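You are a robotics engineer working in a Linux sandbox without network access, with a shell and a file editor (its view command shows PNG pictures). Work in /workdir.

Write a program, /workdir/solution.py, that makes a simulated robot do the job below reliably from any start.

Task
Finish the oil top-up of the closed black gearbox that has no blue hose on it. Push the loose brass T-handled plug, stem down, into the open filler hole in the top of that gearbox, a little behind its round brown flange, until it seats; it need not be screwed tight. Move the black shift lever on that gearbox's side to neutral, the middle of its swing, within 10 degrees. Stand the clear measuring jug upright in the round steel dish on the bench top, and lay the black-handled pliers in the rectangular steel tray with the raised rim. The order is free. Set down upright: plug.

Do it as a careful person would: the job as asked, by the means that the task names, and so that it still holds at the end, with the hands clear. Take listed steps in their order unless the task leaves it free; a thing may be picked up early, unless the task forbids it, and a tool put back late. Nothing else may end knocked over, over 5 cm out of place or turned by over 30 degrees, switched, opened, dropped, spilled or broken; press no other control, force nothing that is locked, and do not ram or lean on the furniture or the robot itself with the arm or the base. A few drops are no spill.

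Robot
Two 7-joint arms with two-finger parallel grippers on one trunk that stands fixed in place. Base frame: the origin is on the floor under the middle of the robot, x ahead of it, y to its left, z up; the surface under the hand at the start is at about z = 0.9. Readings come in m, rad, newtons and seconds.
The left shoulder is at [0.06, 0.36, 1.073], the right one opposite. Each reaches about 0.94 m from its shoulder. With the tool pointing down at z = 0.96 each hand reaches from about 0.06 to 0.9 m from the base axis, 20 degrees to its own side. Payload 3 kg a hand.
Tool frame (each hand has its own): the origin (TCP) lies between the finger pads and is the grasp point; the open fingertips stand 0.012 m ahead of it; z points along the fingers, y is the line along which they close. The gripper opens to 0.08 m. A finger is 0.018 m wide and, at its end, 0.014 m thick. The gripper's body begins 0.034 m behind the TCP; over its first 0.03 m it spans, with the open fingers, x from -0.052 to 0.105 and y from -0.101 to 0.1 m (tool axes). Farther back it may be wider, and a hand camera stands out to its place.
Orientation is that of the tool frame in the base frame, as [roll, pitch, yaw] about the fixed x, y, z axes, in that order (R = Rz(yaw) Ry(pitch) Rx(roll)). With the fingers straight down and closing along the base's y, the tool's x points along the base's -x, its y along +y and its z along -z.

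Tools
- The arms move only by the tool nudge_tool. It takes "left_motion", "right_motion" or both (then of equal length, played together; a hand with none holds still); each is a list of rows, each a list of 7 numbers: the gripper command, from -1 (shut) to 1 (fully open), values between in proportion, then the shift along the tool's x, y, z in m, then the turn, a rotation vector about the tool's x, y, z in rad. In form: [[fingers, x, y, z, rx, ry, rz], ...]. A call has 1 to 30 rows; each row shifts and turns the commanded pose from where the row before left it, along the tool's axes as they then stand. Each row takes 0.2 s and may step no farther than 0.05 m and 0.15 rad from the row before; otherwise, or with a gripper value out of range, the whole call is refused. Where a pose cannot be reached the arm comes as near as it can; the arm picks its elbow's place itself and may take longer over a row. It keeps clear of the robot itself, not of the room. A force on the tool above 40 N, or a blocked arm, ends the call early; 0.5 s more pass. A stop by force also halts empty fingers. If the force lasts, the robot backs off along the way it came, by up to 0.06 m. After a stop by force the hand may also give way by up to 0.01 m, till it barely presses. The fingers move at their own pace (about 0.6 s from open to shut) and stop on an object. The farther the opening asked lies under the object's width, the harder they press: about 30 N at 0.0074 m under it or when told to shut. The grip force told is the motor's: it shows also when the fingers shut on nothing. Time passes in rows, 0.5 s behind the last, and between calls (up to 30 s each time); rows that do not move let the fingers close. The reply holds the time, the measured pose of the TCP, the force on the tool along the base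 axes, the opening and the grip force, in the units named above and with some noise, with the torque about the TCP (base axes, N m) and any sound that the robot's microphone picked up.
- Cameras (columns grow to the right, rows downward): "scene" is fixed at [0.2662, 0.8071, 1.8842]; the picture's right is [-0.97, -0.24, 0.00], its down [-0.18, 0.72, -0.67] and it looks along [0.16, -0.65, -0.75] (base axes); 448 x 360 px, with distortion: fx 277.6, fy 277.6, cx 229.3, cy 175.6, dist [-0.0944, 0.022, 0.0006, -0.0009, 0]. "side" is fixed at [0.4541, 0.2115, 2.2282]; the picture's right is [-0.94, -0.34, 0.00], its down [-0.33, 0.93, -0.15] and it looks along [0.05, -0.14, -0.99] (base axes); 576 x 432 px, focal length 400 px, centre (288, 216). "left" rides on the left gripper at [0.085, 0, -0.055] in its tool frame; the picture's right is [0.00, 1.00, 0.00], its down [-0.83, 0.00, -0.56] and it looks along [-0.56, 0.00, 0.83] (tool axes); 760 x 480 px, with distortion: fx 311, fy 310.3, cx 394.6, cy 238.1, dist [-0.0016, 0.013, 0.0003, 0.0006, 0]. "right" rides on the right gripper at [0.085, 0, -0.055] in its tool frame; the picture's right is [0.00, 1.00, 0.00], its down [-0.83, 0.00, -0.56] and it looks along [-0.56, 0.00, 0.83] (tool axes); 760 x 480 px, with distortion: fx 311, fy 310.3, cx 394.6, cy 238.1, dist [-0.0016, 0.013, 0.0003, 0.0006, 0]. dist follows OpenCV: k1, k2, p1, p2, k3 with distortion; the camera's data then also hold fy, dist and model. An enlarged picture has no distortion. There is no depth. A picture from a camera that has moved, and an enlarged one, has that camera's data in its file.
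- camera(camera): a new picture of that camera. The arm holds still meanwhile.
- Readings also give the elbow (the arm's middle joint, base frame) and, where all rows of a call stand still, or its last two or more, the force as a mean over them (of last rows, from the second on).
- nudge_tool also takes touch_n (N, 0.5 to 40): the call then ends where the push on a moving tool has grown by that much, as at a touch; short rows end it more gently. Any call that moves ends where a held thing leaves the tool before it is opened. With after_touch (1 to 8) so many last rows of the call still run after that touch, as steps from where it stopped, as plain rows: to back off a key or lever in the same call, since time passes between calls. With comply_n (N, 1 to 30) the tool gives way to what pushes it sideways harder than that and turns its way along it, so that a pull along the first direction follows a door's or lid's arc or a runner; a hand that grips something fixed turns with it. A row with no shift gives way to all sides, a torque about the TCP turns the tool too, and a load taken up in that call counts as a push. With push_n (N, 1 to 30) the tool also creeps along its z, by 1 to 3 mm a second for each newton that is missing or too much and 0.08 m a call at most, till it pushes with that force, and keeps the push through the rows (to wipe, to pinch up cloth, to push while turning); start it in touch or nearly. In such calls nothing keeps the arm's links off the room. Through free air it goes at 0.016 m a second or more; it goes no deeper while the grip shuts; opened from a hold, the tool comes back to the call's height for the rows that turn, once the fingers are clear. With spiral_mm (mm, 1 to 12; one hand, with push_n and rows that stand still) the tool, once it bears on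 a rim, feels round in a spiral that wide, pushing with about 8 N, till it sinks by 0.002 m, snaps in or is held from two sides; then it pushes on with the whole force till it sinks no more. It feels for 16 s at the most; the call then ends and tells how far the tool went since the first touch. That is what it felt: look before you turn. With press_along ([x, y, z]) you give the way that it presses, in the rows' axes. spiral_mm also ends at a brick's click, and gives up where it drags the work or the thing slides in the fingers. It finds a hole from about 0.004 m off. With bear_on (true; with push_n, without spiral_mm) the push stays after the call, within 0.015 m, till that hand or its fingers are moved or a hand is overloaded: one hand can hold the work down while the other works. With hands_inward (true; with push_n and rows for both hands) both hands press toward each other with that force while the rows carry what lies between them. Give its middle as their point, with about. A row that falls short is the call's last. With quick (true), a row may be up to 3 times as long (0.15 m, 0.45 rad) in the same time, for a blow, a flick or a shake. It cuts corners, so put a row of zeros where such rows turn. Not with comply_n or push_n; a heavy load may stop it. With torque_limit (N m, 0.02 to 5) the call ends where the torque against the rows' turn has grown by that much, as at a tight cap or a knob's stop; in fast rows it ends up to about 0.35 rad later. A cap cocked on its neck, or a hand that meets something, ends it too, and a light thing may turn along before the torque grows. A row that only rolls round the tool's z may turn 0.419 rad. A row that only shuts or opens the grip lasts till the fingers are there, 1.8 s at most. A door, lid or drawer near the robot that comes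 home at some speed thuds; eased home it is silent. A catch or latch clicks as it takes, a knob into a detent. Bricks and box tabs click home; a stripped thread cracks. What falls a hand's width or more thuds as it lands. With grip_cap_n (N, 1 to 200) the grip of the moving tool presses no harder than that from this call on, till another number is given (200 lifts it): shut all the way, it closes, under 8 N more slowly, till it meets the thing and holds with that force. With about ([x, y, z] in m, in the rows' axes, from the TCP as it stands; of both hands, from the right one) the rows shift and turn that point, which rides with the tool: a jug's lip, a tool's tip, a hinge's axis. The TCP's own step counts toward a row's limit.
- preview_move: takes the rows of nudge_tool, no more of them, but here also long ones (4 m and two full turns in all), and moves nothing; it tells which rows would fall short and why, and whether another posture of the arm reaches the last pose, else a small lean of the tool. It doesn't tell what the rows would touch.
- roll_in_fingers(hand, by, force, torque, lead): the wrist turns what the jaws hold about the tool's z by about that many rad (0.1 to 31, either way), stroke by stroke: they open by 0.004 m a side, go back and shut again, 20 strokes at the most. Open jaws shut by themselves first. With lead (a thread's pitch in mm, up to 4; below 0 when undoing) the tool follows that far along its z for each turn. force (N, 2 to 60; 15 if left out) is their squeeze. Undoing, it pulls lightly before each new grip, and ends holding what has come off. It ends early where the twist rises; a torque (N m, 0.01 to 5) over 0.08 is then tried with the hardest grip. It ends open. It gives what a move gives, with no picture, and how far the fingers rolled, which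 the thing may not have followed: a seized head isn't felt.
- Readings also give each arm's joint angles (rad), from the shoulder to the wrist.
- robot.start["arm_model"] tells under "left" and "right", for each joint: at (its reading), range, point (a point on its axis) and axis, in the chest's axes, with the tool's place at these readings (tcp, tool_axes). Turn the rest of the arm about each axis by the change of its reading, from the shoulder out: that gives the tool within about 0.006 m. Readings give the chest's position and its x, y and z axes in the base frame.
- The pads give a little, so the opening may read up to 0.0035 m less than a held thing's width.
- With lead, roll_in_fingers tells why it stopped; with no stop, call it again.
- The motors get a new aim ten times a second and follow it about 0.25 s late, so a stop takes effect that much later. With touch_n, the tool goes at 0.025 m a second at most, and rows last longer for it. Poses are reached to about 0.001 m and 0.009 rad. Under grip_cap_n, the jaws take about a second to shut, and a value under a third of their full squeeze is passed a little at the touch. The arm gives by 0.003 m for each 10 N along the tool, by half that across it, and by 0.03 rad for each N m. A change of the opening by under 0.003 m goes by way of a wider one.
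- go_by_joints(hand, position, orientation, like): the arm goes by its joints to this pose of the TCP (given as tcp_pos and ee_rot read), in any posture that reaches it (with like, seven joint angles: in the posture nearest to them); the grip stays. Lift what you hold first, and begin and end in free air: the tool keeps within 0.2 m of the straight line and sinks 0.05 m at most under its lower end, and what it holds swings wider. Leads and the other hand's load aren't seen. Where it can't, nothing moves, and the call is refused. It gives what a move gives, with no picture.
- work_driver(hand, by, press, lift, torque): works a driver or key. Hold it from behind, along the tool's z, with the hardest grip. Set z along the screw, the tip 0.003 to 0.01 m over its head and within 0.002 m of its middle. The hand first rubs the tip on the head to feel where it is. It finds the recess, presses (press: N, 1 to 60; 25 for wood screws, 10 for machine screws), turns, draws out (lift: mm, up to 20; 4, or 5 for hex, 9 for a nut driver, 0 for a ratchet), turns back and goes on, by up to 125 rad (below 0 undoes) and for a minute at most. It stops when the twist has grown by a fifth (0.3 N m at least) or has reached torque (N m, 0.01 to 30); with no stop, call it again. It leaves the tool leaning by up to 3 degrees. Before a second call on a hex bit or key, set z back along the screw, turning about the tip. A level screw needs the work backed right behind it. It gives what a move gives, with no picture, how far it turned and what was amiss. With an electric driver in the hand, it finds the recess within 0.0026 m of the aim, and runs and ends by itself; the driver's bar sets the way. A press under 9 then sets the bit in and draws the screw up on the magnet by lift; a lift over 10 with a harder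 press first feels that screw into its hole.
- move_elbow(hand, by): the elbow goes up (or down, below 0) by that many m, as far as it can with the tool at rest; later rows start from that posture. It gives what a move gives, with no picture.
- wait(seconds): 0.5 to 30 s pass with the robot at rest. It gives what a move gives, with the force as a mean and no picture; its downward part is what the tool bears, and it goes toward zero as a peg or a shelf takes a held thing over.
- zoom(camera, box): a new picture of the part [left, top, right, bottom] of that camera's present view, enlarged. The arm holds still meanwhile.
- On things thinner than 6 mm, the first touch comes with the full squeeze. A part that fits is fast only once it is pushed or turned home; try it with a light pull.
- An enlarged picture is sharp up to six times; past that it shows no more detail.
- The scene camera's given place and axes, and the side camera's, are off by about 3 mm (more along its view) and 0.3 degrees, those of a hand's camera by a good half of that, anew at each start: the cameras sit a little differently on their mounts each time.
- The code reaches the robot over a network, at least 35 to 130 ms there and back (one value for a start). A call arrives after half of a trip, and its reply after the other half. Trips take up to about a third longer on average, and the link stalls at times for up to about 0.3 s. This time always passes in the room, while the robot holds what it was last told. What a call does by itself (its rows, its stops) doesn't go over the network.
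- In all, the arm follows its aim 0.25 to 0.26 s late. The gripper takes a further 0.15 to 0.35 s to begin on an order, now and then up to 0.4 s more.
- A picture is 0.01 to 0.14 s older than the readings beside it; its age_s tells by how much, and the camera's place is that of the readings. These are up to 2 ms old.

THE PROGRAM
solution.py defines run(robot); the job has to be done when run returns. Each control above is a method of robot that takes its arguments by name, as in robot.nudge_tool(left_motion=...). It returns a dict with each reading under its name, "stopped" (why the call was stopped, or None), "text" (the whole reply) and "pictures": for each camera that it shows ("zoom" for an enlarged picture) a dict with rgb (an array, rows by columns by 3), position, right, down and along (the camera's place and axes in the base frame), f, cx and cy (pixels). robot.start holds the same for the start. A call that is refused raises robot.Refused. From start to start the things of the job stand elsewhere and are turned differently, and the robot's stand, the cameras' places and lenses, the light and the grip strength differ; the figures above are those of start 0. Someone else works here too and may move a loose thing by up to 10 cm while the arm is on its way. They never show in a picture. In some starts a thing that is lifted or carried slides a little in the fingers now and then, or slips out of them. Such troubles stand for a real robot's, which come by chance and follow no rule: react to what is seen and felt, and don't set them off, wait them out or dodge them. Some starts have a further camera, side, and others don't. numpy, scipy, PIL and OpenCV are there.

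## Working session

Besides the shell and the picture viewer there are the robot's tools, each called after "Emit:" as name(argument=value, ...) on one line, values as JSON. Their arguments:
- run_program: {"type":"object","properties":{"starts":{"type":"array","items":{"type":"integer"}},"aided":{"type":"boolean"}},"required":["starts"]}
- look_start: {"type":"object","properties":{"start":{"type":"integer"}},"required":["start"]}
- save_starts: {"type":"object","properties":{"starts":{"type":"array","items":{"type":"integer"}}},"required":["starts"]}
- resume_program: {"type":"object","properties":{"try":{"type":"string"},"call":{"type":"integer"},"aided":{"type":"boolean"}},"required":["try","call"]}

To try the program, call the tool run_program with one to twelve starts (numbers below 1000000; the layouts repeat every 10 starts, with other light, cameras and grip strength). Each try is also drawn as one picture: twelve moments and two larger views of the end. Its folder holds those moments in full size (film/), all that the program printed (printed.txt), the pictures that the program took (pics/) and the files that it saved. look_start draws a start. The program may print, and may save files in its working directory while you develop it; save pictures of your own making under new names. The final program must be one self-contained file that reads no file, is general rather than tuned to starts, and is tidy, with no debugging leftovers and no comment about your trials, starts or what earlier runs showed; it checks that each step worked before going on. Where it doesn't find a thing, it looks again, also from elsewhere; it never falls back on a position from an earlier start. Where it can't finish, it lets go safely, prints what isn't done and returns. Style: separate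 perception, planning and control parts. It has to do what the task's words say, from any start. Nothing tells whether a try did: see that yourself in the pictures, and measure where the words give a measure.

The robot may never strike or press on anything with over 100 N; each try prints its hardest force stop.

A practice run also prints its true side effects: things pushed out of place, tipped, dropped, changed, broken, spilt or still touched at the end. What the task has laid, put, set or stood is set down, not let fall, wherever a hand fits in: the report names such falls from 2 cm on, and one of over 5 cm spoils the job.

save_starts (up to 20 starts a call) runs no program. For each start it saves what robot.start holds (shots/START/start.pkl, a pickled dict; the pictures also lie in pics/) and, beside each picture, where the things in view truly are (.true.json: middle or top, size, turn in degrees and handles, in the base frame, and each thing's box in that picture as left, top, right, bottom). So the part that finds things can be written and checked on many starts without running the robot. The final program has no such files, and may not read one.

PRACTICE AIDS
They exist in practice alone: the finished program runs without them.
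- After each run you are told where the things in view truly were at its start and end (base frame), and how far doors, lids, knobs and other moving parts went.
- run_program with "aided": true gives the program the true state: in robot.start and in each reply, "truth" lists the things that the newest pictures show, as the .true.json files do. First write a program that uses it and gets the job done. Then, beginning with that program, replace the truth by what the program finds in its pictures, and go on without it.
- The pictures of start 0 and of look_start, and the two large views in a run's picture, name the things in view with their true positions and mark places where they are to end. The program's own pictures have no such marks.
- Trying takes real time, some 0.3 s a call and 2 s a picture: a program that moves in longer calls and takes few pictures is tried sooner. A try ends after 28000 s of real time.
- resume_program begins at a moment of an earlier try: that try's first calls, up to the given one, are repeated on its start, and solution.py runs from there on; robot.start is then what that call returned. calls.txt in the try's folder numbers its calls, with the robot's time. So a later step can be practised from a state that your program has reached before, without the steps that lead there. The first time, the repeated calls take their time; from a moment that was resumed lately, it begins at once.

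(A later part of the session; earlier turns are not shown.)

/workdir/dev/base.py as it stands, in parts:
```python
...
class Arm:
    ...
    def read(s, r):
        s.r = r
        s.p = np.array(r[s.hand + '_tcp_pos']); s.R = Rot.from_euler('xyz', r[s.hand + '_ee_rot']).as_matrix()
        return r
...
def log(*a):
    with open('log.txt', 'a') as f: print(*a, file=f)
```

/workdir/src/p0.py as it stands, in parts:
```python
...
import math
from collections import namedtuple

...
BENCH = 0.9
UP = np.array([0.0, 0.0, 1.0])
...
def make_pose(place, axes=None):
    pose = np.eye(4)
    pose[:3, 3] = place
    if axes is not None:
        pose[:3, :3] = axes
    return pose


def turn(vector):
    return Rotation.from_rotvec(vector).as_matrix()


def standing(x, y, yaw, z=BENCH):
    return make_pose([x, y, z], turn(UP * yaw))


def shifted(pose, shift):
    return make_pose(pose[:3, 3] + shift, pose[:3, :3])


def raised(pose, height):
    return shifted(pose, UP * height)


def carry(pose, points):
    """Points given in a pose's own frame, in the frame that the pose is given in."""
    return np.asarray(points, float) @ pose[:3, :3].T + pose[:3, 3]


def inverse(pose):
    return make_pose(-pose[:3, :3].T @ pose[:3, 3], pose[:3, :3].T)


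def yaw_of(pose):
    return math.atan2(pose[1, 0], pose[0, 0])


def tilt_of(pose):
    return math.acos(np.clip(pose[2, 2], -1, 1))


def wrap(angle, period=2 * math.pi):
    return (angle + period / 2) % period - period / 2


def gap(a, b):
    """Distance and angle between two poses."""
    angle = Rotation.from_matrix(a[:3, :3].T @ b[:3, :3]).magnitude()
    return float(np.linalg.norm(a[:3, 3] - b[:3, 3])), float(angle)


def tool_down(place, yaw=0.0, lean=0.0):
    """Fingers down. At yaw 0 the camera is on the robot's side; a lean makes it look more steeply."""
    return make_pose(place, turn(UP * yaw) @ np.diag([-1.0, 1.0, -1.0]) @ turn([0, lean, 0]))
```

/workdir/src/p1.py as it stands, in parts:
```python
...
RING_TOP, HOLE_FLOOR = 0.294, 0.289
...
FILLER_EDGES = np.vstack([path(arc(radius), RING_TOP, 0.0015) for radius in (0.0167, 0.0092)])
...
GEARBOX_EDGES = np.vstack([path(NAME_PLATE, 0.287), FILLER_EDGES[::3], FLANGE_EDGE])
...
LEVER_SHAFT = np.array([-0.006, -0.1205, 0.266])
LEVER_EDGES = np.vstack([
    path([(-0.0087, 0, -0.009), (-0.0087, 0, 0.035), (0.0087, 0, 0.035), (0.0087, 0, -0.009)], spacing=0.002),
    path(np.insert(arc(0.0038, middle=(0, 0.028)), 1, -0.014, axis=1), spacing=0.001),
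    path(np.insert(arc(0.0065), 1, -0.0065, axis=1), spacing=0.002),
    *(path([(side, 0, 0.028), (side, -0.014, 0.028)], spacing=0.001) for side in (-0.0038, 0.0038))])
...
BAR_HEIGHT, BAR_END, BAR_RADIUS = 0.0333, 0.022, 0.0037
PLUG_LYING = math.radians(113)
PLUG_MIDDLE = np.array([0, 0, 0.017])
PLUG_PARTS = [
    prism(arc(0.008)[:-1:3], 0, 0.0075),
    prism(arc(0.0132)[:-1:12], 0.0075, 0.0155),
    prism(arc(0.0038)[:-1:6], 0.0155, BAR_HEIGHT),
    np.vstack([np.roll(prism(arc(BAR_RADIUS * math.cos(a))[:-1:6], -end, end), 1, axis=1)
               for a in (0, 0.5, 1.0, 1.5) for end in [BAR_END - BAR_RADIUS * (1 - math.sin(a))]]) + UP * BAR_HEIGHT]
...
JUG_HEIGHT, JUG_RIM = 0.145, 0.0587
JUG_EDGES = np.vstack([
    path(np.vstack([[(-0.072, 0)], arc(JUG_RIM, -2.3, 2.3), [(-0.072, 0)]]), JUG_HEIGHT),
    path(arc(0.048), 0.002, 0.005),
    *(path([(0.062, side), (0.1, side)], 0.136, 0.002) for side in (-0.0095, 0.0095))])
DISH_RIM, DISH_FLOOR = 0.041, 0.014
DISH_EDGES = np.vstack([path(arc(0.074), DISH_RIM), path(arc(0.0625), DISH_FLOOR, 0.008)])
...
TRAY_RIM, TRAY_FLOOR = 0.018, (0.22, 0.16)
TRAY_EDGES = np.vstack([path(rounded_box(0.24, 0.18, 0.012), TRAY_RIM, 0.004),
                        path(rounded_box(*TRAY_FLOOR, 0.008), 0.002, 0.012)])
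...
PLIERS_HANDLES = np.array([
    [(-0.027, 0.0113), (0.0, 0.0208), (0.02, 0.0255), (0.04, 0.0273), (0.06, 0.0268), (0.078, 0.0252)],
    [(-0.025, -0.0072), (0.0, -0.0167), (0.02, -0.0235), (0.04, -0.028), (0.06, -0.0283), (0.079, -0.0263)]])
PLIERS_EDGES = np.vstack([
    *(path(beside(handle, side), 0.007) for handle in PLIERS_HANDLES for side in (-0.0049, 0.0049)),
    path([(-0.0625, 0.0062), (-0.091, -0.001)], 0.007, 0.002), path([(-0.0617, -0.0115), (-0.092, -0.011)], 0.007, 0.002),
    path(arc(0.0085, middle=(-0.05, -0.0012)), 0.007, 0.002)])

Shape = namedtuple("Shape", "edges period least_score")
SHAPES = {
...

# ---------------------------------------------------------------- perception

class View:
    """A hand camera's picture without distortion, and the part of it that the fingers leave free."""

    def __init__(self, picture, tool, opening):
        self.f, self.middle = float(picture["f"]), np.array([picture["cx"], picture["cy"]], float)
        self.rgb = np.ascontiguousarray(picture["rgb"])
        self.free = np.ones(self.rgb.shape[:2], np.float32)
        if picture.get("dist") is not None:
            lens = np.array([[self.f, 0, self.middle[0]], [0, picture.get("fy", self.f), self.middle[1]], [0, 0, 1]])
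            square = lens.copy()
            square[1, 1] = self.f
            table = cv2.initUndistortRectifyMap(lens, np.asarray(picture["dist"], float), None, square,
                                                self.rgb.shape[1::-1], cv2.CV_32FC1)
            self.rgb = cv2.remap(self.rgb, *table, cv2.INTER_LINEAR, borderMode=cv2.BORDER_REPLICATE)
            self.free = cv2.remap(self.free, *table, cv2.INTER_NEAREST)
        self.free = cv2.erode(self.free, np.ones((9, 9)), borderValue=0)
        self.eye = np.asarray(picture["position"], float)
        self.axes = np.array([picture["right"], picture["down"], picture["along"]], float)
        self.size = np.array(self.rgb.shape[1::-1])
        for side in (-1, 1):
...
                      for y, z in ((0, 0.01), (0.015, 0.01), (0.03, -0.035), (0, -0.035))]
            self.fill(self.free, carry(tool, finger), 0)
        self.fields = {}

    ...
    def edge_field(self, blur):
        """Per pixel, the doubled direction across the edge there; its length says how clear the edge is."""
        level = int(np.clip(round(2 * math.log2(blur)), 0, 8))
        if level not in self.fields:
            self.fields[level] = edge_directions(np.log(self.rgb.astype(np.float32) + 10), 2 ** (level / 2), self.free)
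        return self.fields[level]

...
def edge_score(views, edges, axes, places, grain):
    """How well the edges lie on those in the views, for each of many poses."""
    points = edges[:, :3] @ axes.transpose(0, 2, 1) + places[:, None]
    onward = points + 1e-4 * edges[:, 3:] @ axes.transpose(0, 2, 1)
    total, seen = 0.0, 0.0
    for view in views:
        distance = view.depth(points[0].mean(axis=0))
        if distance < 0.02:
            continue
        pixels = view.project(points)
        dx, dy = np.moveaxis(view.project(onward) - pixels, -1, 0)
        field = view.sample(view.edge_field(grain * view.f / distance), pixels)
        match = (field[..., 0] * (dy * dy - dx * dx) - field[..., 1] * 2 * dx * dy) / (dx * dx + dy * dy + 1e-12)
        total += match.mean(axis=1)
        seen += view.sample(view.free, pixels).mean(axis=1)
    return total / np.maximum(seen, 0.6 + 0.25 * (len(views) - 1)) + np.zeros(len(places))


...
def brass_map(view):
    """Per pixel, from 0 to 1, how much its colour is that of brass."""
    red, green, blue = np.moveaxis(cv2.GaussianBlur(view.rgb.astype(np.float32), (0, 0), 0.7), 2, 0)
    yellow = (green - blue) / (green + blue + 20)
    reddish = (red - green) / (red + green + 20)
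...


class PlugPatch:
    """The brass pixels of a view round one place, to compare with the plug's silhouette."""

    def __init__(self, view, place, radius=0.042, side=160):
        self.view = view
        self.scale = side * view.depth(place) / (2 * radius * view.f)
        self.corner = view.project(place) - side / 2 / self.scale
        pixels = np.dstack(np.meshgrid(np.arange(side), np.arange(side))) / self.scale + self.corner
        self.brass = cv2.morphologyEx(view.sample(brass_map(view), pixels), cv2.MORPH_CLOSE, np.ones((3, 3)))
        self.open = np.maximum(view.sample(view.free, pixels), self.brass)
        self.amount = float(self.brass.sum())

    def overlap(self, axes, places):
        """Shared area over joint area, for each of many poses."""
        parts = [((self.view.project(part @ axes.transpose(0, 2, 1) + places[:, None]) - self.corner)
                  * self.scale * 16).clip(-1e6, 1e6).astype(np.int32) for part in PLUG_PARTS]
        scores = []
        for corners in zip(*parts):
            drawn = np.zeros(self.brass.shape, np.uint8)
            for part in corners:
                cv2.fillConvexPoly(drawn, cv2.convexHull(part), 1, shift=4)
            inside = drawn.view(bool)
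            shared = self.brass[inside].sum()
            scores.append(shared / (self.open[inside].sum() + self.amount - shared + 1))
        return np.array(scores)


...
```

View /workdir/v/a.png

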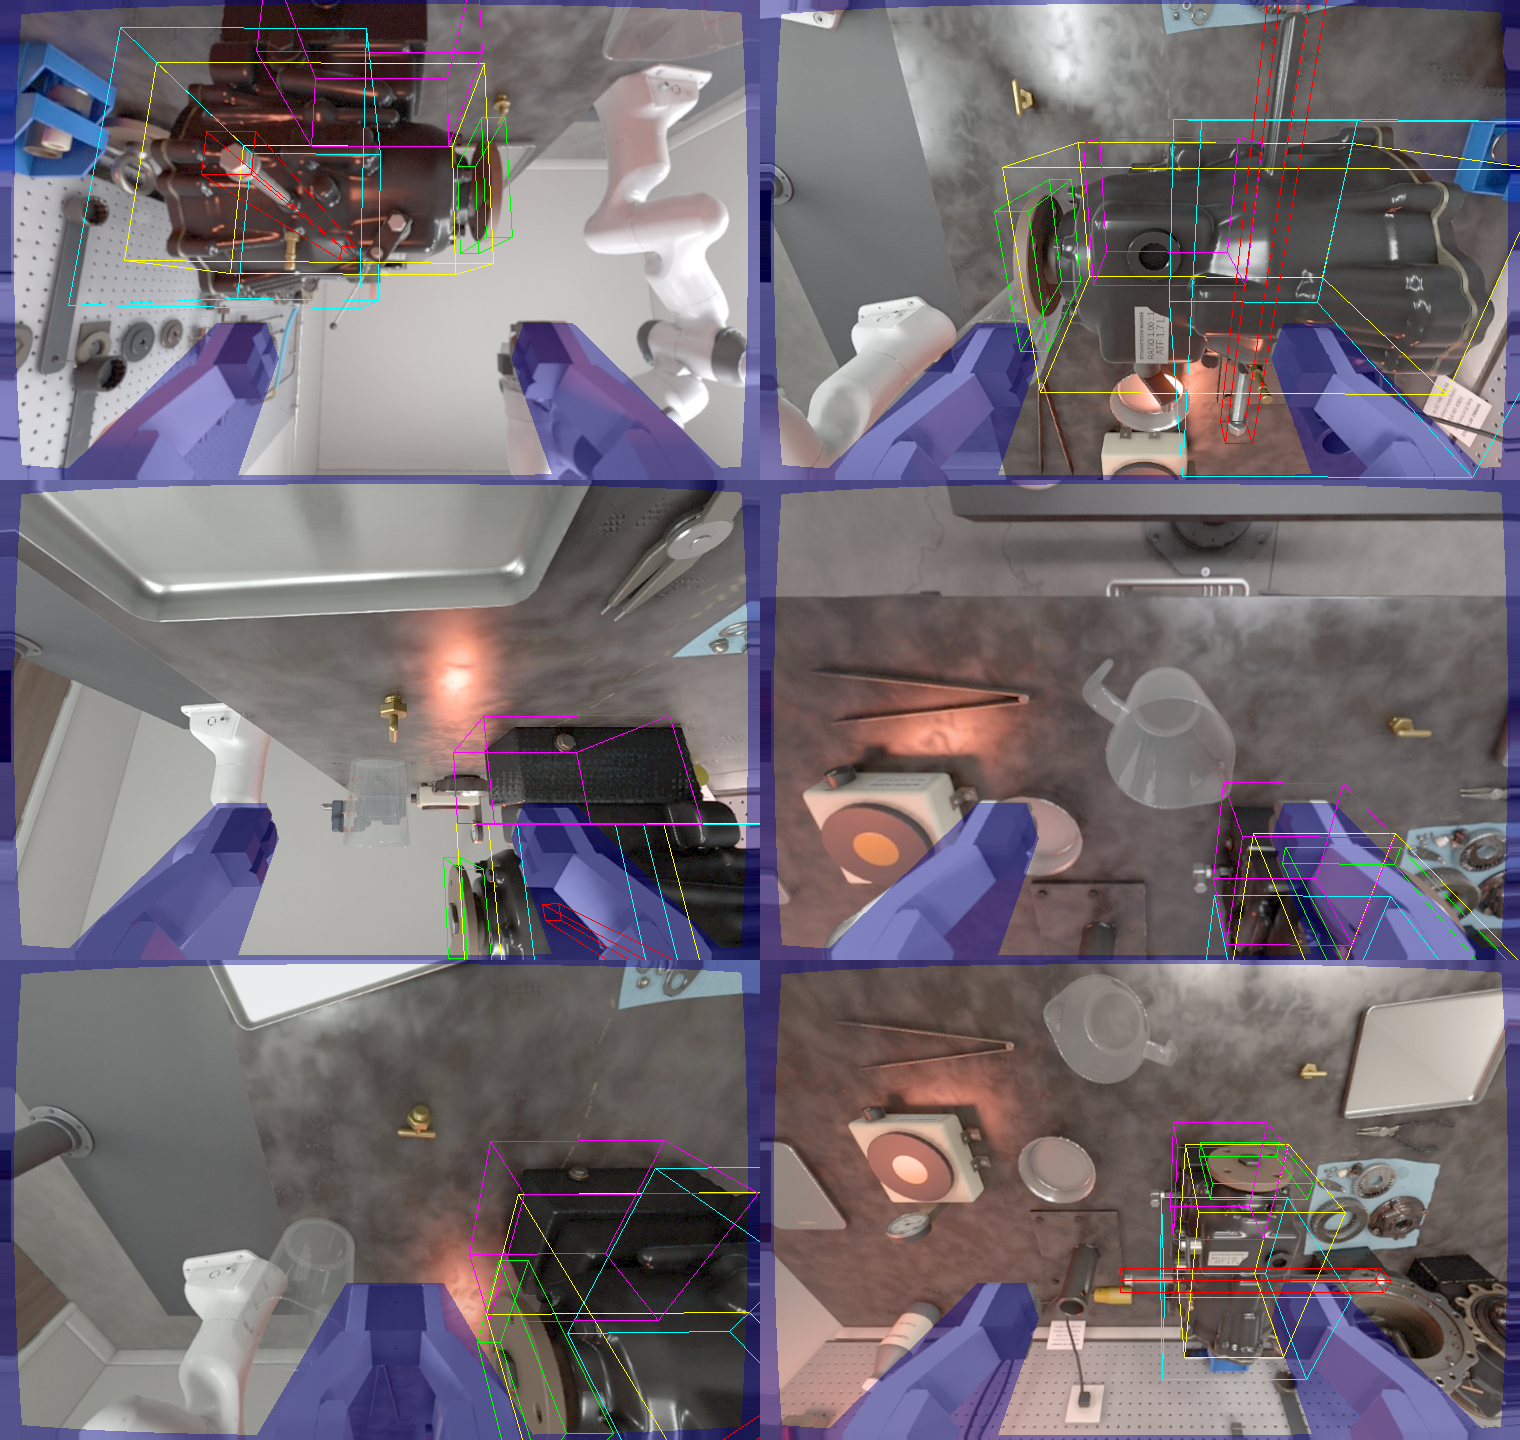

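```bash
cd /workdir; python - <<'EOF'
s=open('src/p1.py').read()
a=s.index("# ---------------------------------------------------------------- perception")
shapes=s[:a]
b=shapes.index("Shape = namedtuple")
shapes=shapes[:b]+'''# Edges; the point to look at and the radius round it; the turn after which the thing looks the
# same again; the least score at which it counts as seen.
Shape = namedtuple("Shape", "edges middle radius period least_score")
SHAPES = {
    "gearbox": Shape(GEARBOX_EDGES, (-0.04, -0.04, 0.26), 0.1, 2 * math.pi, 0.42),
    "filler": Shape(FILLER_EDGES, (0, 0, RING_TOP), 0.02, 0, 0.4),
    "lever": Shape(LEVER_EDGES, (0, 0, 0.015), 0.035, 0, 0.4),
    "plug": Shape(None, PLUG_MIDDLE, 0.03, 2 * math.pi, 0.68),
    "jug": Shape(JUG_EDGES, (0, 0, 0.1), 0.11, 2 * math.pi, 0.45),
    "dish": Shape(DISH_EDGES, (0, 0, 0.03), 0.08, 0, 0.65),
    "tray": Shape(TRAY_EDGES, (0, 0, 0.01), 0.15, math.pi, 0.65),
    "pliers": Shape(PLIERS_EDGES, (-0.01, 0, 0.007), 0.1, 2 * math.pi, 0.55),
}

# Boxes (lowest and highest corner) that hold each thing, to keep clear of.
BOXES = {
    "gearbox": [((-0.118, -0.095, 0.154), (-0.08, 0.022, 0.27)), ((-0.08, -0.11, 0.1), (0.22, 0.05, 0.29)),
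                ((0.025, -0.135, 0.1), (0.22, 0.075, 0.33)), ((-0.055, -0.115, 0), (0.14, 0.04, 0.1)),
                ((-0.02, -0.175, 0), (0.04, -0.11, 0.09)), ((0.07, -0.215, 0.236), (0.096, 0.195, 0.26))],
    "jug": [((-0.065, -0.055, 0), (0.055, 0.055, JUG_HEIGHT)), ((0.055, -0.01, 0.025), (0.103, 0.01, 0.138))],
    "dish": [((-0.07, -0.07, 0), (0.07, 0.07, DISH_RIM))],
    "tray": [((-0.12, -0.09, 0), (0.12, 0.09, TRAY_RIM))],
    "plug": [((-BAR_END, -0.012, 0), (BAR_END, 0.012, 0.037))],
    "pliers": [((-0.1, -0.032, 0), (0.08, 0.032, 0.012))],
}

'''
open('src/p1.py','w').write(shapes)
EOF
cat > src/p2.py <<'EOF'

# ---------------------------------------------------------------- perception

Fit = namedtuple("Fit", "pose score")


class View:
    """A hand camera's picture without distortion, and the part of it that the fingers leave free."""

    def __init__(self, picture, tool, opening):
        self.f, self.middle = float(picture["f"]), np.array([picture["cx"], picture["cy"]], float)
        self.eye = np.asarray(picture["position"], float)
        self.axes = np.array([picture["right"], picture["down"], picture["along"]], float)
        self.rgb = np.ascontiguousarray(picture["rgb"])
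        self.free = np.ones(self.rgb.shape[:2], np.float32)
        if picture.get("dist") is not None:
            given, square = (np.array([[self.f, 0, self.middle[0]], [0, fy, self.middle[1]], [0, 0, 1]])
                             for fy in (picture.get("fy", self.f), self.f))
            table = cv2.initUndistortRectifyMap(given, np.asarray(picture["dist"], float), None, square,
                                                self.rgb.shape[1::-1], cv2.CV_32FC1)
            self.rgb = cv2.remap(self.rgb, *table, cv2.INTER_LINEAR, borderMode=cv2.BORDER_REPLICATE)
            self.free = cv2.remap(self.free, *table, cv2.INTER_NEAREST)
        self.free = cv2.erode(self.free, np.ones((9, 9)), borderValue=0)
        for side in (-1, 1):
            finger = [(x, side * (opening / 2 + y), z) for x in (-0.009, 0.009)
                      for y, z in ((0, 0.01), (0.015, 0.01), (0.03, -0.035), (0, -0.035))]
            paint_hull(self.free, self.project(carry(tool, finger)), 0)
        self.fields = {}

    def depth(self, points):
        return (points - self.eye) @ self.axes[2]

    def project(self, points):
        local = (points - self.eye) @ self.axes.T
        return self.middle + self.f * local[..., :2] / np.maximum(local[..., 2:], 1e-3)

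    def on_level(self, pixel, height):
        """Where a pixel's ray meets a level plane, or None."""
        ray = np.append((pixel - self.middle) / self.f, 1) @ self.axes
        if ray[2] < -0.1 and height < self.eye[2]:
            return self.eye + ray * (height - self.eye[2]) / ray[2]
        return None

    def edge_field(self, blur):
        level = int(np.clip(round(2 * math.log2(blur)), 0, 8))
        if level not in self.fields:
            self.fields[level] = edge_directions(self.rgb, 2 ** (level / 2), self.free)
        return self.fields[level]

    def from_above(self, grid, height):
        """The edge field of a level plane as if seen from straight above, and its free part."""
        pixels = self.project(np.dstack([grid, np.full(grid.shape[:2], height)]))
        free = sample(self.free, pixels)
        field = edge_directions(sample(self.rgb, pixels, cv2.BORDER_REPLICATE), 1.2, free)
        return field[..., 0] + 1j * field[..., 1], free

    @cached_property
    def brass(self):
        """Per pixel, from 0 to 1, how much its colour is that of brass."""
        red, green, blue = np.moveaxis(cv2.GaussianBlur(self.rgb.astype(np.float32), (0, 0), 0.7), 2, 0)
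        yellow = (green - blue) / (green + blue + 20)
        reddish = (red - green) / (red + green + 20)
        return np.clip((yellow - 0.4 * np.maximum(reddish, 0.05) - 0.06) / 0.12, 0, 1)


def sample(image, pixels, border=cv2.BORDER_CONSTANT):
    return cv2.remap(image, np.ascontiguousarray(pixels, np.float32), None, cv2.INTER_LINEAR, borderMode=border)


def paint_hull(image, pixels, value):
    cv2.fillConvexPoly(image, cv2.convexHull(np.clip(pixels * 16, -1e6, 1e6).astype(np.int32)), value, shift=4)


def edge_directions(rgb, blur, free):
    """Per pixel, the doubled direction across the edge there; its length says how clear the edge is."""
    smooth = cv2.GaussianBlur(np.log(rgb.astype(np.float32) + 10), (0, 0), blur)
    gx, gy = (cv2.Sobel(smooth, cv2.CV_32F, *order) * (blur / 8) for order in ((1, 0), (0, 1)))
    field = np.dstack([(gx * gx - gy * gy).mean(axis=2), (2 * gx * gy).mean(axis=2)])
    strength = np.hypot(field[..., 0], field[..., 1])
    around = cv2.GaussianBlur(strength, (0, 0), 2 * blur) + 0.012 ** 2
    return field * (free / (around + strength / 3))[..., None]


def carry_all(poses, points):
    return points @ poses[:, :3, :3].transpose(0, 2, 1) + poses[:, None, :3, 3]


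def edge_score(views, edges, poses, grain):
    """How well the edges lie on those in the views, for each of many poses."""
    points = carry_all(poses, edges[:, :3])
    onward = carry_all(poses, edges[:, :3] + 1e-4 * edges[:, 3:])
    total, seen = np.zeros(len(poses)), np.zeros(len(poses))
    for view in views:
        pixels = view.project(points)
        dx, dy = np.moveaxis(view.project(onward) - pixels, -1, 0)
        field = sample(view.edge_field(grain * view.f / max(view.depth(points[0]).mean(), 0.05)), pixels)
        match = field[..., 0] * (dy * dy - dx * dx) - field[..., 1] * 2 * dx * dy
        total += (match / (dx * dx + dy * dy + 1e-12)).mean(axis=1)
        seen += sample(view.free, pixels).mean(axis=1)
    return total / np.maximum(seen, 0.35 + 0.25 * len(views))


class BrassPatch:
    """The brass pixels of a view round one place, to compare with the plug's silhouette."""

    def __init__(self, view, place, radius=0.042, side=160):
        self.view = view
        self.scale = side * max(view.depth(place), 0.05) / (2 * radius * view.f)
        self.corner = view.project(place) - side / 2 / self.scale
        pixels = np.dstack(np.meshgrid(np.arange(side), np.arange(side))) / self.scale + self.corner
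        self.brass = cv2.morphologyEx(sample(view.brass, pixels), cv2.MORPH_CLOSE, np.ones((3, 3)))
        self.free = np.maximum(sample(view.free, pixels), self.brass)
        self.amount = float(self.brass.sum())

    def overlap(self, poses):
        """Shared area over joint area, for each of many poses of the plug."""
        scores = []
        for parts in zip(*((self.view.project(carry_all(poses, part)) - self.corner) * self.scale
                           for part in PLUG_PARTS)):
            drawn = np.zeros(self.brass.shape, np.uint8)
            for part in parts:
                paint_hull(drawn, part, 1)
            inside = drawn.view(bool)
            shared = self.brass[inside].sum()
            scores.append(shared / (self.free[inside].sum() + self.amount - shared + 1))
        return np.array(scores)


def middle_of(name, pose):
    return carry(pose, SHAPES[name].middle)


def matcher(name, views, near):
    """A function that scores many poses of a thing near the given one, at a coarser or finer grain."""
    if name != "plug":
        return lambda poses, grain=0.001: edge_score(views, SHAPES[name].edges, poses, grain)
    patches = [BrassPatch(view, middle_of(name, near)) for view in views]
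    return lambda poses, grain=None: sum(patch.overlap(poses) for patch in patches) / len(patches)


def varied(pose, frame, steps):
    """The pose after each of the steps: three shifts and three turns, in the given frame."""
    steps = np.asarray(steps, float)
    moves = np.tile(np.eye(4), (len(steps), 1, 1))
    moves[:, :3, 3], moves[:, :3, :3] = steps[:, :3], turn(steps[:, 3:])
    return frame @ moves @ inverse(frame) @ pose


def fit(name, views, pose, spread, frame=None, grains=(0.002, 0.001)):
    """The best pose near the given one, by sampling ever more narrowly round the best samples."""
    score = matcher(name, views, pose)
    frame = make_pose(middle_of(name, pose)) if frame is None else frame
    chance = np.random.default_rng(0)
    for stage, grain in enumerate(grains):
        mean, cover = np.zeros(6), np.diag(np.square(np.multiply(spread, 0.4 ** stage)))
        for _ in range(5):
            steps = chance.multivariate_normal(mean, cover, 80, method="eigh")
            steps[0] = mean
            best = steps[np.argsort(-score(varied(pose, frame, steps), grain))[:10]]
            cover = 0.25 * cover + 0.75 * (best - mean).T @ (best - mean) / len(best)
            mean = best.mean(axis=0)
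        pose = varied(pose, frame, [mean])[0]
    return Fit(pose, float(score(pose[None], grains[-1])[0]))


def fit_level(name, views, pose, shift=0.002, rise=0.0):
    """Fit a thing that keeps its tilt."""
    return fit(name, views, pose, [shift, shift, rise, 0, 0, 0.06 if SHAPES[name].period else 0])


def fit_resting(name, views, pose):
    """Fit a thing that rests level on its floor, unless it clearly leans on something."""
    level = fit_level(name, views, pose)
    if name not in ("plug", "pliers", "jug"):
        return level
    leaning = fit(name, views, level.pose, [0.004] * 3 + [0.1] * 3, grains=(0.004, 0.002, 0.001))
    return leaning if leaning.score > level.score + 0.12 and gap(leaning.pose, level.pose)[1] > 0.06 else level


def edge_places(name, views, middle, reach, floor, count=5, cell=0.002):
    """Likely standing poses of a thing within an area, by correlation of its level edges."""
    shape = SHAPES[name]
    level = shape.edges[np.abs(shape.edges[:, 5]) < 1e-6]
    radius = np.linalg.norm(level[:, :2], axis=1).max()
    sizes = [fft.next_fast_len(int(2 * (r + radius) / cell) + 8) for r in reach]
    grid = np.dstack(np.meshgrid(*(m + (np.arange(n) - n // 2) * cell for m, n in zip(middle, sizes))))
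    layers = []
    for z in np.unique(level[:, 2].round(4)):
        fields, free = zip(*(view.from_above(grid, floor + z) for view in views))
        spectrum = fft.fft2((sum(fields) / np.maximum(sum(free), 1)).astype(np.complex64))
        layers.append((level[np.abs(level[:, 2] - z) < 1e-4], spectrum))
    best, best_yaw = np.full(grid.shape[:2], -np.inf), np.zeros(grid.shape[:2])
    for yaw in np.arange(0, shape.period + 1e-6, 2.5 * cell / radius):
        product = 0
        for edges, spectrum in layers:
            points, along = ((edges[:, k] + 1j * edges[:, k + 1]) * np.exp(1j * yaw) for k in (0, 3))
            stencil = np.zeros(spectrum.shape, np.complex64)
            np.add.at(stencil, tuple(np.rint(part / cell).astype(int) for part in (points.imag, points.real)),
                      -along ** 2)
            product = product + spectrum * fft.fft2(stencil).conj()
        scores = fft.ifft2(product).real
        best_yaw[scores > best] = yaw
        best = np.maximum(best, scores)
    best[(np.abs(grid - middle) > reach).any(axis=2)] = -np.inf
    places = []
    for _ in range(count):
        index = np.unravel_index(np.argmax(best), best.shape)
        places.append(standing(*grid[index], best_yaw[index], floor))
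        best[np.linalg.norm(grid - grid[index], axis=2) < radius / 4] = -np.inf
    return places


def brass_places(views, middle, reach, floor):
    """Likely standing and lying poses of the plug within an area, at brass patches of its size."""
    rests = [standing(0, 0, 0, 0), make_pose(UP * PLUG_LYING_FOOT, turn([PLUG_LYING, 0, 0]))]
    places, spots = [], []
    for view in views:
        _, _, stats, centres = cv2.connectedComponentsWithStats((view.brass > 0.6).astype(np.uint8))
        for area, centre in zip(stats[1:, cv2.CC_STAT_AREA], centres[1:]):
            spot = view.on_level(centre, floor + 0.014)
            if spot is None or (np.abs(spot[:2] - middle) > reach).any():
                continue
            if not 2.5e-4 < area * (view.depth(spot) / view.f) ** 2 < 1.8e-3:
                continue
            if any(np.linalg.norm(spot - other) < 0.02 for other in spots):
                continue
            spots.append(spot)
            for rest in rests:
                poses = np.array([standing(0, 0, yaw, floor) @ rest for yaw in np.arange(24) * math.pi / 12])
                for pose in poses:
                    height = middle_of("plug", pose)[2]
                    pose[:3, 3] += view.on_level(centre, height) - middle_of("plug", pose)
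                places.append(poses[np.argmax(matcher("plug", [view], poses[0])(poses))])
    return places


def floor_under(world, place):
    """The height of the surface on which a thing at this place would rest."""
    if "gearbox" in world:
        x, y, _ = carry(inverse(world["gearbox"]), place)
        if -0.05 < x < 0.22 and -0.11 < y < 0.05:
            return BENCH + HOLE_FLOOR
    if "dish" in world and np.linalg.norm(place[:2] - world["dish"][:2, 3]) < 0.045:
        return BENCH + DISH_FLOOR
    return BENCH


def sightings(name, views, world, middle, reach):
    """Fits of a thing within an area, on each surface that it may rest on, the best first."""
    floors = {"plug": (0, DISH_FLOOR, HOLE_FLOOR), "jug": (0, DISH_FLOOR)}.get(name, (0,))
    fits = []
    for floor in np.add(BENCH, floors):
        places = (brass_places(views, middle, reach, floor) if name == "plug"
                  else edge_places(name, views, middle, reach, floor))
        fits += [fit_level(name, views, pose) for pose in places
                 if len(floors) == 1 or abs(floor_under(world, middle_of(name, pose)) - floor) < 1e-6]
    return sorted(fits, key=lambda found: -found.score)


def held_pose(name, view, tool, expected):
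    """The pose of a held thing, which may have slid and swung between the fingers."""
    score = matcher(name, [view], expected)
    steps = [(x, 0, z, 0, swing, 0) for x in (-0.004, 0, 0.004) for z in np.arange(-0.003, 0.013, 0.003)
             for swing in np.arange(-0.5, 0.51, 0.05)]
    poses = varied(expected, tool, steps)
    slid = fit(name, [view], poses[np.argmax(score(poses, 0.002))], [0.002, 0.0005, 0.002, 0.01, 0.03, 0.01], tool)
    clearly = slid.score > max(1.04 * score(expected[None])[0], 0.7 * SHAPES[name].least_score)
    return slid.pose if clearly else expected


def lever_pose(view, gearbox):
    """The fit of the shift lever, and its angle from neutral."""
    shaft = gearbox @ make_pose(LEVER_SHAFT)
    poses = varied(shaft, shaft, [(x, y, 0, 0, angle, 0) for x in np.arange(-0.006, 0.007, 0.002)
                                  for y in np.arange(-0.006, 0.007, 0.002) for angle in np.arange(-0.65, 0.66, 0.05)])
    guess = poses[np.argmax(matcher("lever", [view], shaft)(poses, 0.001))]
    found = fit("lever", [view], guess, [0.001, 0.001, 0, 0, 0.04, 0], shaft, (0.001, 0.0005))
    along = gearbox[:3, :3].T @ found.pose[:3, 2]
    return found, math.atan2(along[0], along[2])

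EOF
cat > src/p3.py <<'EOF'

# ---------------------------------------------------------------- planning

SIDES = {"left": 1, "right": -1}
SHOULDER = np.array([0.06, 0.36, 1.073])
LONGEST_REACH = 0.705
WRIST_RANGE = (-3.25, 1.7)
TRAVEL_HEIGHT = BENCH + 0.22
MARGIN = 0.025

# Balls (middle and radius, in the tool frame) that hold the hand, its camera and the wrist.
HAND_BALLS = np.array([*((0, y, z, 0.033) for y in (-0.07, -0.025, 0.025, 0.07) for z in (-0.066, -0.09)),
                       (-0.03, 0, -0.058, 0.024), (0.055, 0, -0.075, 0.015), (0.085, 0, -0.055, 0.026),
                       *((0, 0, z, 0.06) for z in (-0.15, -0.2, -0.25, -0.3))])
# Balls that hold a carried thing, in its own frame.
LOAD_BALLS = {
    "plug": np.array([(0, 0, 0.02, 0.024)]),
    "jug": np.array([(0, 0, 0.05, 0.055), (0, 0, 0.1, 0.065), (0.09, 0, 0.045, 0.02), (0.09, 0, 0.115, 0.025)]),
    "pliers": np.array([(x, y, 0.007, 0.01) for x, y in ((-0.09, 0), (-0.04, 0), (0.02, -0.025), (0.02, 0.025),
                                                         (0.07, -0.025), (0.07, 0.025))]),
}

# The tool's pose in the thing's frame, the opening to come with, the width that the fingers
# should meet, and how much less good this grip is than the best one.
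Grip = namedtuple("Grip", "tool opening width cost")
Plan = namedtuple("Plan", "cost hand grip goal")


def shoulder_of(hand):
    return SHOULDER * [1, SIDES[hand], 1]


def wrist_of(hand, tool):
    """The middle of the wrist, and the direction from the tool's axis to it."""
    flange = carry(tool, [0, 0, -0.207])
    inward = shoulder_of(hand) - flange
    inward -= tool[:3, 2] * (inward @ tool[:3, 2])
    inward /= np.linalg.norm(inward) + 1e-9
    return flange + 0.088 * inward, inward


def heading(hand, tool):
    """The tool's yaw, counted the way round that the last joint can turn, and about that joint's angle."""
    outward = tool[:3, 3] - shoulder_of(hand)
    bearing = math.atan2(outward[1], outward[0])
    yaw = math.atan2(-tool[0, 1], tool[1, 1])
    joint = wrap(SIDES[hand] * (yaw - bearing) - np.mean(WRIST_RANGE)) + np.mean(WRIST_RANGE)
    return bearing + SIDES[hand] * joint, joint


def stretch(hand, tool):
    return np.linalg.norm(wrist_of(hand, tool)[0] - shoulder_of(hand))


def in_reach(hand, tool):
    return stretch(hand, tool) < LONGEST_REACH and WRIST_RANGE[0] < heading(hand, tool)[1] < WRIST_RANGE[1]


def between(hand, start, goal, step, swing):
    """Evenly spaced poses from start (left out) to goal, turning the way that the wrist can."""
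    yaws = [heading(hand, pose)[0] for pose in (start, goal)]
    if gap(start, goal)[1] < 0.5:
        yaws[1] = yaws[0] + wrap(yaws[1] - yaws[0])
    first, last = (turn(-UP * yaw) @ pose[:3, :3] for yaw, pose in zip(yaws, (start, goal)))
    lean = Rotation.from_matrix(first.T @ last).as_rotvec()
    shift = goal[:3, 3] - start[:3, 3]
    count = max(1, math.ceil(np.linalg.norm(shift) / step),
                math.ceil((abs(yaws[1] - yaws[0]) + np.linalg.norm(lean)) / swing))
    return [make_pose(start[:3, 3] + part * shift,
                      turn(UP * np.interp(part, (0, 1), yaws)) @ first @ turn(part * lean))
            for part in np.arange(1, count + 1) / count]


def carry_balls(pose, balls):
    return np.column_stack([carry(pose, balls[:, :3]), balls[:, 3]])


def finger_balls(opening):
    return np.array([(0, side * (opening / 2 + y), z, radius) for side in (-1, 1)
                     for y, z, radius in ((0.008, 0.002, 0.01), (0.014, -0.022, 0.014))])


def distance_to(world, names, balls):
    """The least distance from the balls to the named things."""
    least = 1.0
    for name in set(names) & set(world):
        local = carry(inverse(world[name]), balls[:, :3])
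        for low, high in BOXES[name]:
            outside = np.maximum(np.subtract(low, local), np.subtract(local, high))
            depth = np.linalg.norm(np.maximum(outside, 0), axis=1) + np.minimum(outside.max(axis=1), 0)
            least = min(least, (depth - balls[:, 3]).min())
    return least


def clearance(world, hand, tool, opening, touching=(), load=None):
    """The room round the arm and its load. The fingers and the load may come to the things in touching."""
    wrist, inward = wrist_of(hand, tool)
    body = np.vstack([carry_balls(tool, HAND_BALLS), [*wrist, 0.075], [*(wrist + 0.1 * inward + 0.05 * UP), 0.07]])
    tips = finger_balls(opening) if load is None else np.vstack([finger_balls(opening), load])
    others = set(world) - set(touching)
    return min(distance_to(world, others | set(touching) & {"gearbox"}, body), (body[:, 2] - body[:, 3]).min() - BENCH,
               distance_to(world, others, carry_balls(tool, tips)))


def route(world, hand, start, goal, opening, touching=(), load=None):
    """The shortest way up, across and down that keeps clear and in reach, or None."""
    def room(tool):
        return clearance(world, hand, tool, opening, touching, load)

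    def lifted(pose, height, pull):
        return shifted(pose, [-pull, 0, max(height - pose[2, 3], 0)])

    def length(way):
        return sum(gap(a, b)[0] for a, b in zip(way, way[1:]))

    needed = min(MARGIN, room(start) - 0.004, room(goal) - 0.004)
    lowest = max(start[2, 3], goal[2, 3])
    if load is None and np.linalg.norm(start[:2, 3] - goal[:2, 3]) > 0.13:
        lowest = max(lowest, TRAVEL_HEIGHT)
    heights = [lowest] + [height for height in BENCH + np.array([0.15, 0.22, 0.3, 0.38]) if height > lowest]
    ways = [[start, lifted(start, height, first), lifted(goal, height, second), goal]
            for height in heights for first in (0, 0.05, 0.12) for second in (0, 0.05, 0.12)]
    if min(start[2, 3], goal[2, 3]) > TRAVEL_HEIGHT:
        ways.append([start, goal])
    for way in sorted(ways, key=length):
        tools = (tool for a, b in zip(way, way[1:]) for tool in between(hand, a, b, 0.02, 0.15))
        if all(room(tool) >= needed and stretch(hand, tool) < LONGEST_REACH + 0.01 for tool in tools):
            return [pose for before, pose in zip(way, way[1:]) if max(gap(before, pose)) > 1e-4]
    return None


def pose_cost(world, hand, tool, opening, touching, hover):
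    """How awkward it is to come down to this pose from above: infinite where it cannot be done."""
    above = raised(tool, hover)
    if not (in_reach(hand, tool) and in_reach(hand, above)):
        return math.inf
    room = min(clearance(world, hand, pose, opening, touching) for pose in (tool, raised(tool, hover / 2), above))
    if room < 0:
        return math.inf
    farthest = carry(tool, HAND_BALLS[:, :3])[:, 0].max()
    return (3 * max(0.0, 1 - room / MARGIN) ** 2 + 0.1 * (heading(hand, tool)[1] - np.mean(WRIST_RANGE)) ** 2
            + 10 * max(0.0, stretch(hand, above) - 0.62) + 3 * farthest - 2 * SIDES[hand] * tool[1, 3])


def grips_for(name, pose):
    """The ways to take hold of a thing that rests in this pose."""
    flips = (0, math.pi)
    if name == "jug":
        wall = make_pose([JUG_RIM - 0.0015, 0, JUG_HEIGHT - 0.018], turn([0, 0.08, 0]))
        return [Grip(standing(0, 0, side * angle, 0) @ wall @ tool_down([0, 0, 0], math.pi / 2 + flip),
                     0.05, 0.004, abs(angle - 1.5))
                for side in (-1, 1) for angle in (1.0, 1.25, 1.5, 1.75, 2.0) for flip in flips]
    if name == "pliers":
        return [Grip(tool_down([*handle[1:3].mean(axis=0), 0.014], math.atan2(*(handle[2] - handle[1])[::-1]) + flip),
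                     0.026, 0.0097, 0) for handle in PLIERS_HANDLES for flip in flips]
    if tilt_of(pose) < 0.4:
        return [Grip(tool_down([0, 0, BAR_HEIGHT - 0.003], flip, lean), 0.036, 2 * BAR_RADIUS, 4 * abs(lean))
                for flip in flips for lean in (-0.2, 0, 0.2)]
    bar = carry(pose, [0, 0, BAR_HEIGHT])
    tools = [(tool_down(bar + UP * 0.008, yaw_of(pose) + math.pi / 2 + flip, lean), lean)
             for flip in flips for lean in (-0.45, -0.25, 0, 0.25)]
    return [Grip(inverse(pose) @ tool, 0.06, 2 * BAR_END, 4 * abs(lean)) for tool, lean in tools]


def goals_for(name, world):
    """The poses in which a thing may end, each with how much less good it is than the best."""
    if name == "plug":
        return [(world["gearbox"] @ standing(0, 0, yaw, HOLE_FLOOR), 0) for yaw in np.arange(12) * math.pi / 6]
    if name == "pliers":
        return [(world["tray"] @ standing(0, 0, flip + yaw, 0.002) @ standing(0.01, 0, 0, 0), 2 * abs(yaw))
                for flip in (0, math.pi) for yaw in (-0.25, 0, 0.25)]
    x, y = world["dish"][:2, 3]
    return [(standing(x, y, math.pi + yaw, BENCH + DISH_FLOOR), max(0.0, abs(yaw) - 0.6) ** 2)
            for yaw in np.arange(-12, 12) * math.pi / 12]


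DESTINATIONS = {"plug": "gearbox", "jug": "dish", "pliers": "tray"}
HOVER = {"plug": 0.06, "jug": 0.055, "pliers": 0.05}


def goal_plans(world, name, hand, grip, start):
    """The ways to put down a thing that this hand holds by this grip, coming from start."""
    plans = []
    others = {other: pose for other, pose in world.items() if other != name}
    for goal, cost in goals_for(name, world):
        tool = goal @ grip.tool
        cost += pose_cost(others, hand, tool, grip.opening, [DESTINATIONS[name]], HOVER[name])
        cost += 0.3 * abs(heading(hand, tool)[0] - heading(hand, start)[0])
        if name == "jug":
            cost += 4 * max(0.0, 1 - distance_to(world, ["gearbox"], carry_balls(goal, LOAD_BALLS[name])) / MARGIN)
        plans.append(Plan(cost, hand, grip, goal))
    return sorted((plan for plan in plans if plan.cost < math.inf), key=lambda plan: plan.cost)


def grip_plans(world, name, onward=True):
    """The ways to take a thing, the best first; with onward, only those that lead on to its goal."""
    plans = []
    pose = world[name]
    touching = [name, "tray", "dish"] + (["gearbox"] if pose[2, 3] > BENCH + 0.2 else [])
    for hand in SIDES:
        for grip in grips_for(name, pose):
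            tool = pose @ grip.tool
            cost = grip.cost + pose_cost(world, hand, tool, grip.opening, touching, HOVER[name])
            if cost < math.inf:
                ends = goal_plans(world, name, hand, grip, tool) if onward else [Plan(0, hand, grip, None)]
                plans += [end._replace(cost=cost + end.cost) for end in ends[:1]]
    return sorted(plans, key=lambda plan: plan.cost)


def is_done(name, world):
    """Whether a thing is where the job wants it."""
    pose = inverse(world[DESTINATIONS[name]]) @ world[name]
    if name == "pliers":
        corners = carry(pose, PLIERS_EDGES[:, :3])
        return bool((np.abs(corners[:, :2]) < np.divide(TRAY_FLOOR, 2) + 0.003).all()) and tilt_of(pose) < 0.1
    if name == "jug":
        return np.linalg.norm(pose[:2, 3]) < 0.018 and tilt_of(pose) < 0.1
    return np.linalg.norm(pose[:2, 3]) < 0.003 and pose[2, 3] < HOLE_FLOOR + 0.0028 and tilt_of(pose) < 0.15

EOF
sed -i 's/^from collections import namedtuple/from collections import namedtuple\nfrom functools import cached_property/' src/p0.py
python - <<'EOF'
s=open('/workdir/src/p1.py').read()
s=s.replace("PLUG_LYING = math.radians(113)\n","PLUG_LYING, PLUG_LYING_FOOT = math.radians(113), 0.0167\n")
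open('/workdir/src/p1.py','w').write(s)
EOF
```

```text
(no output)
```

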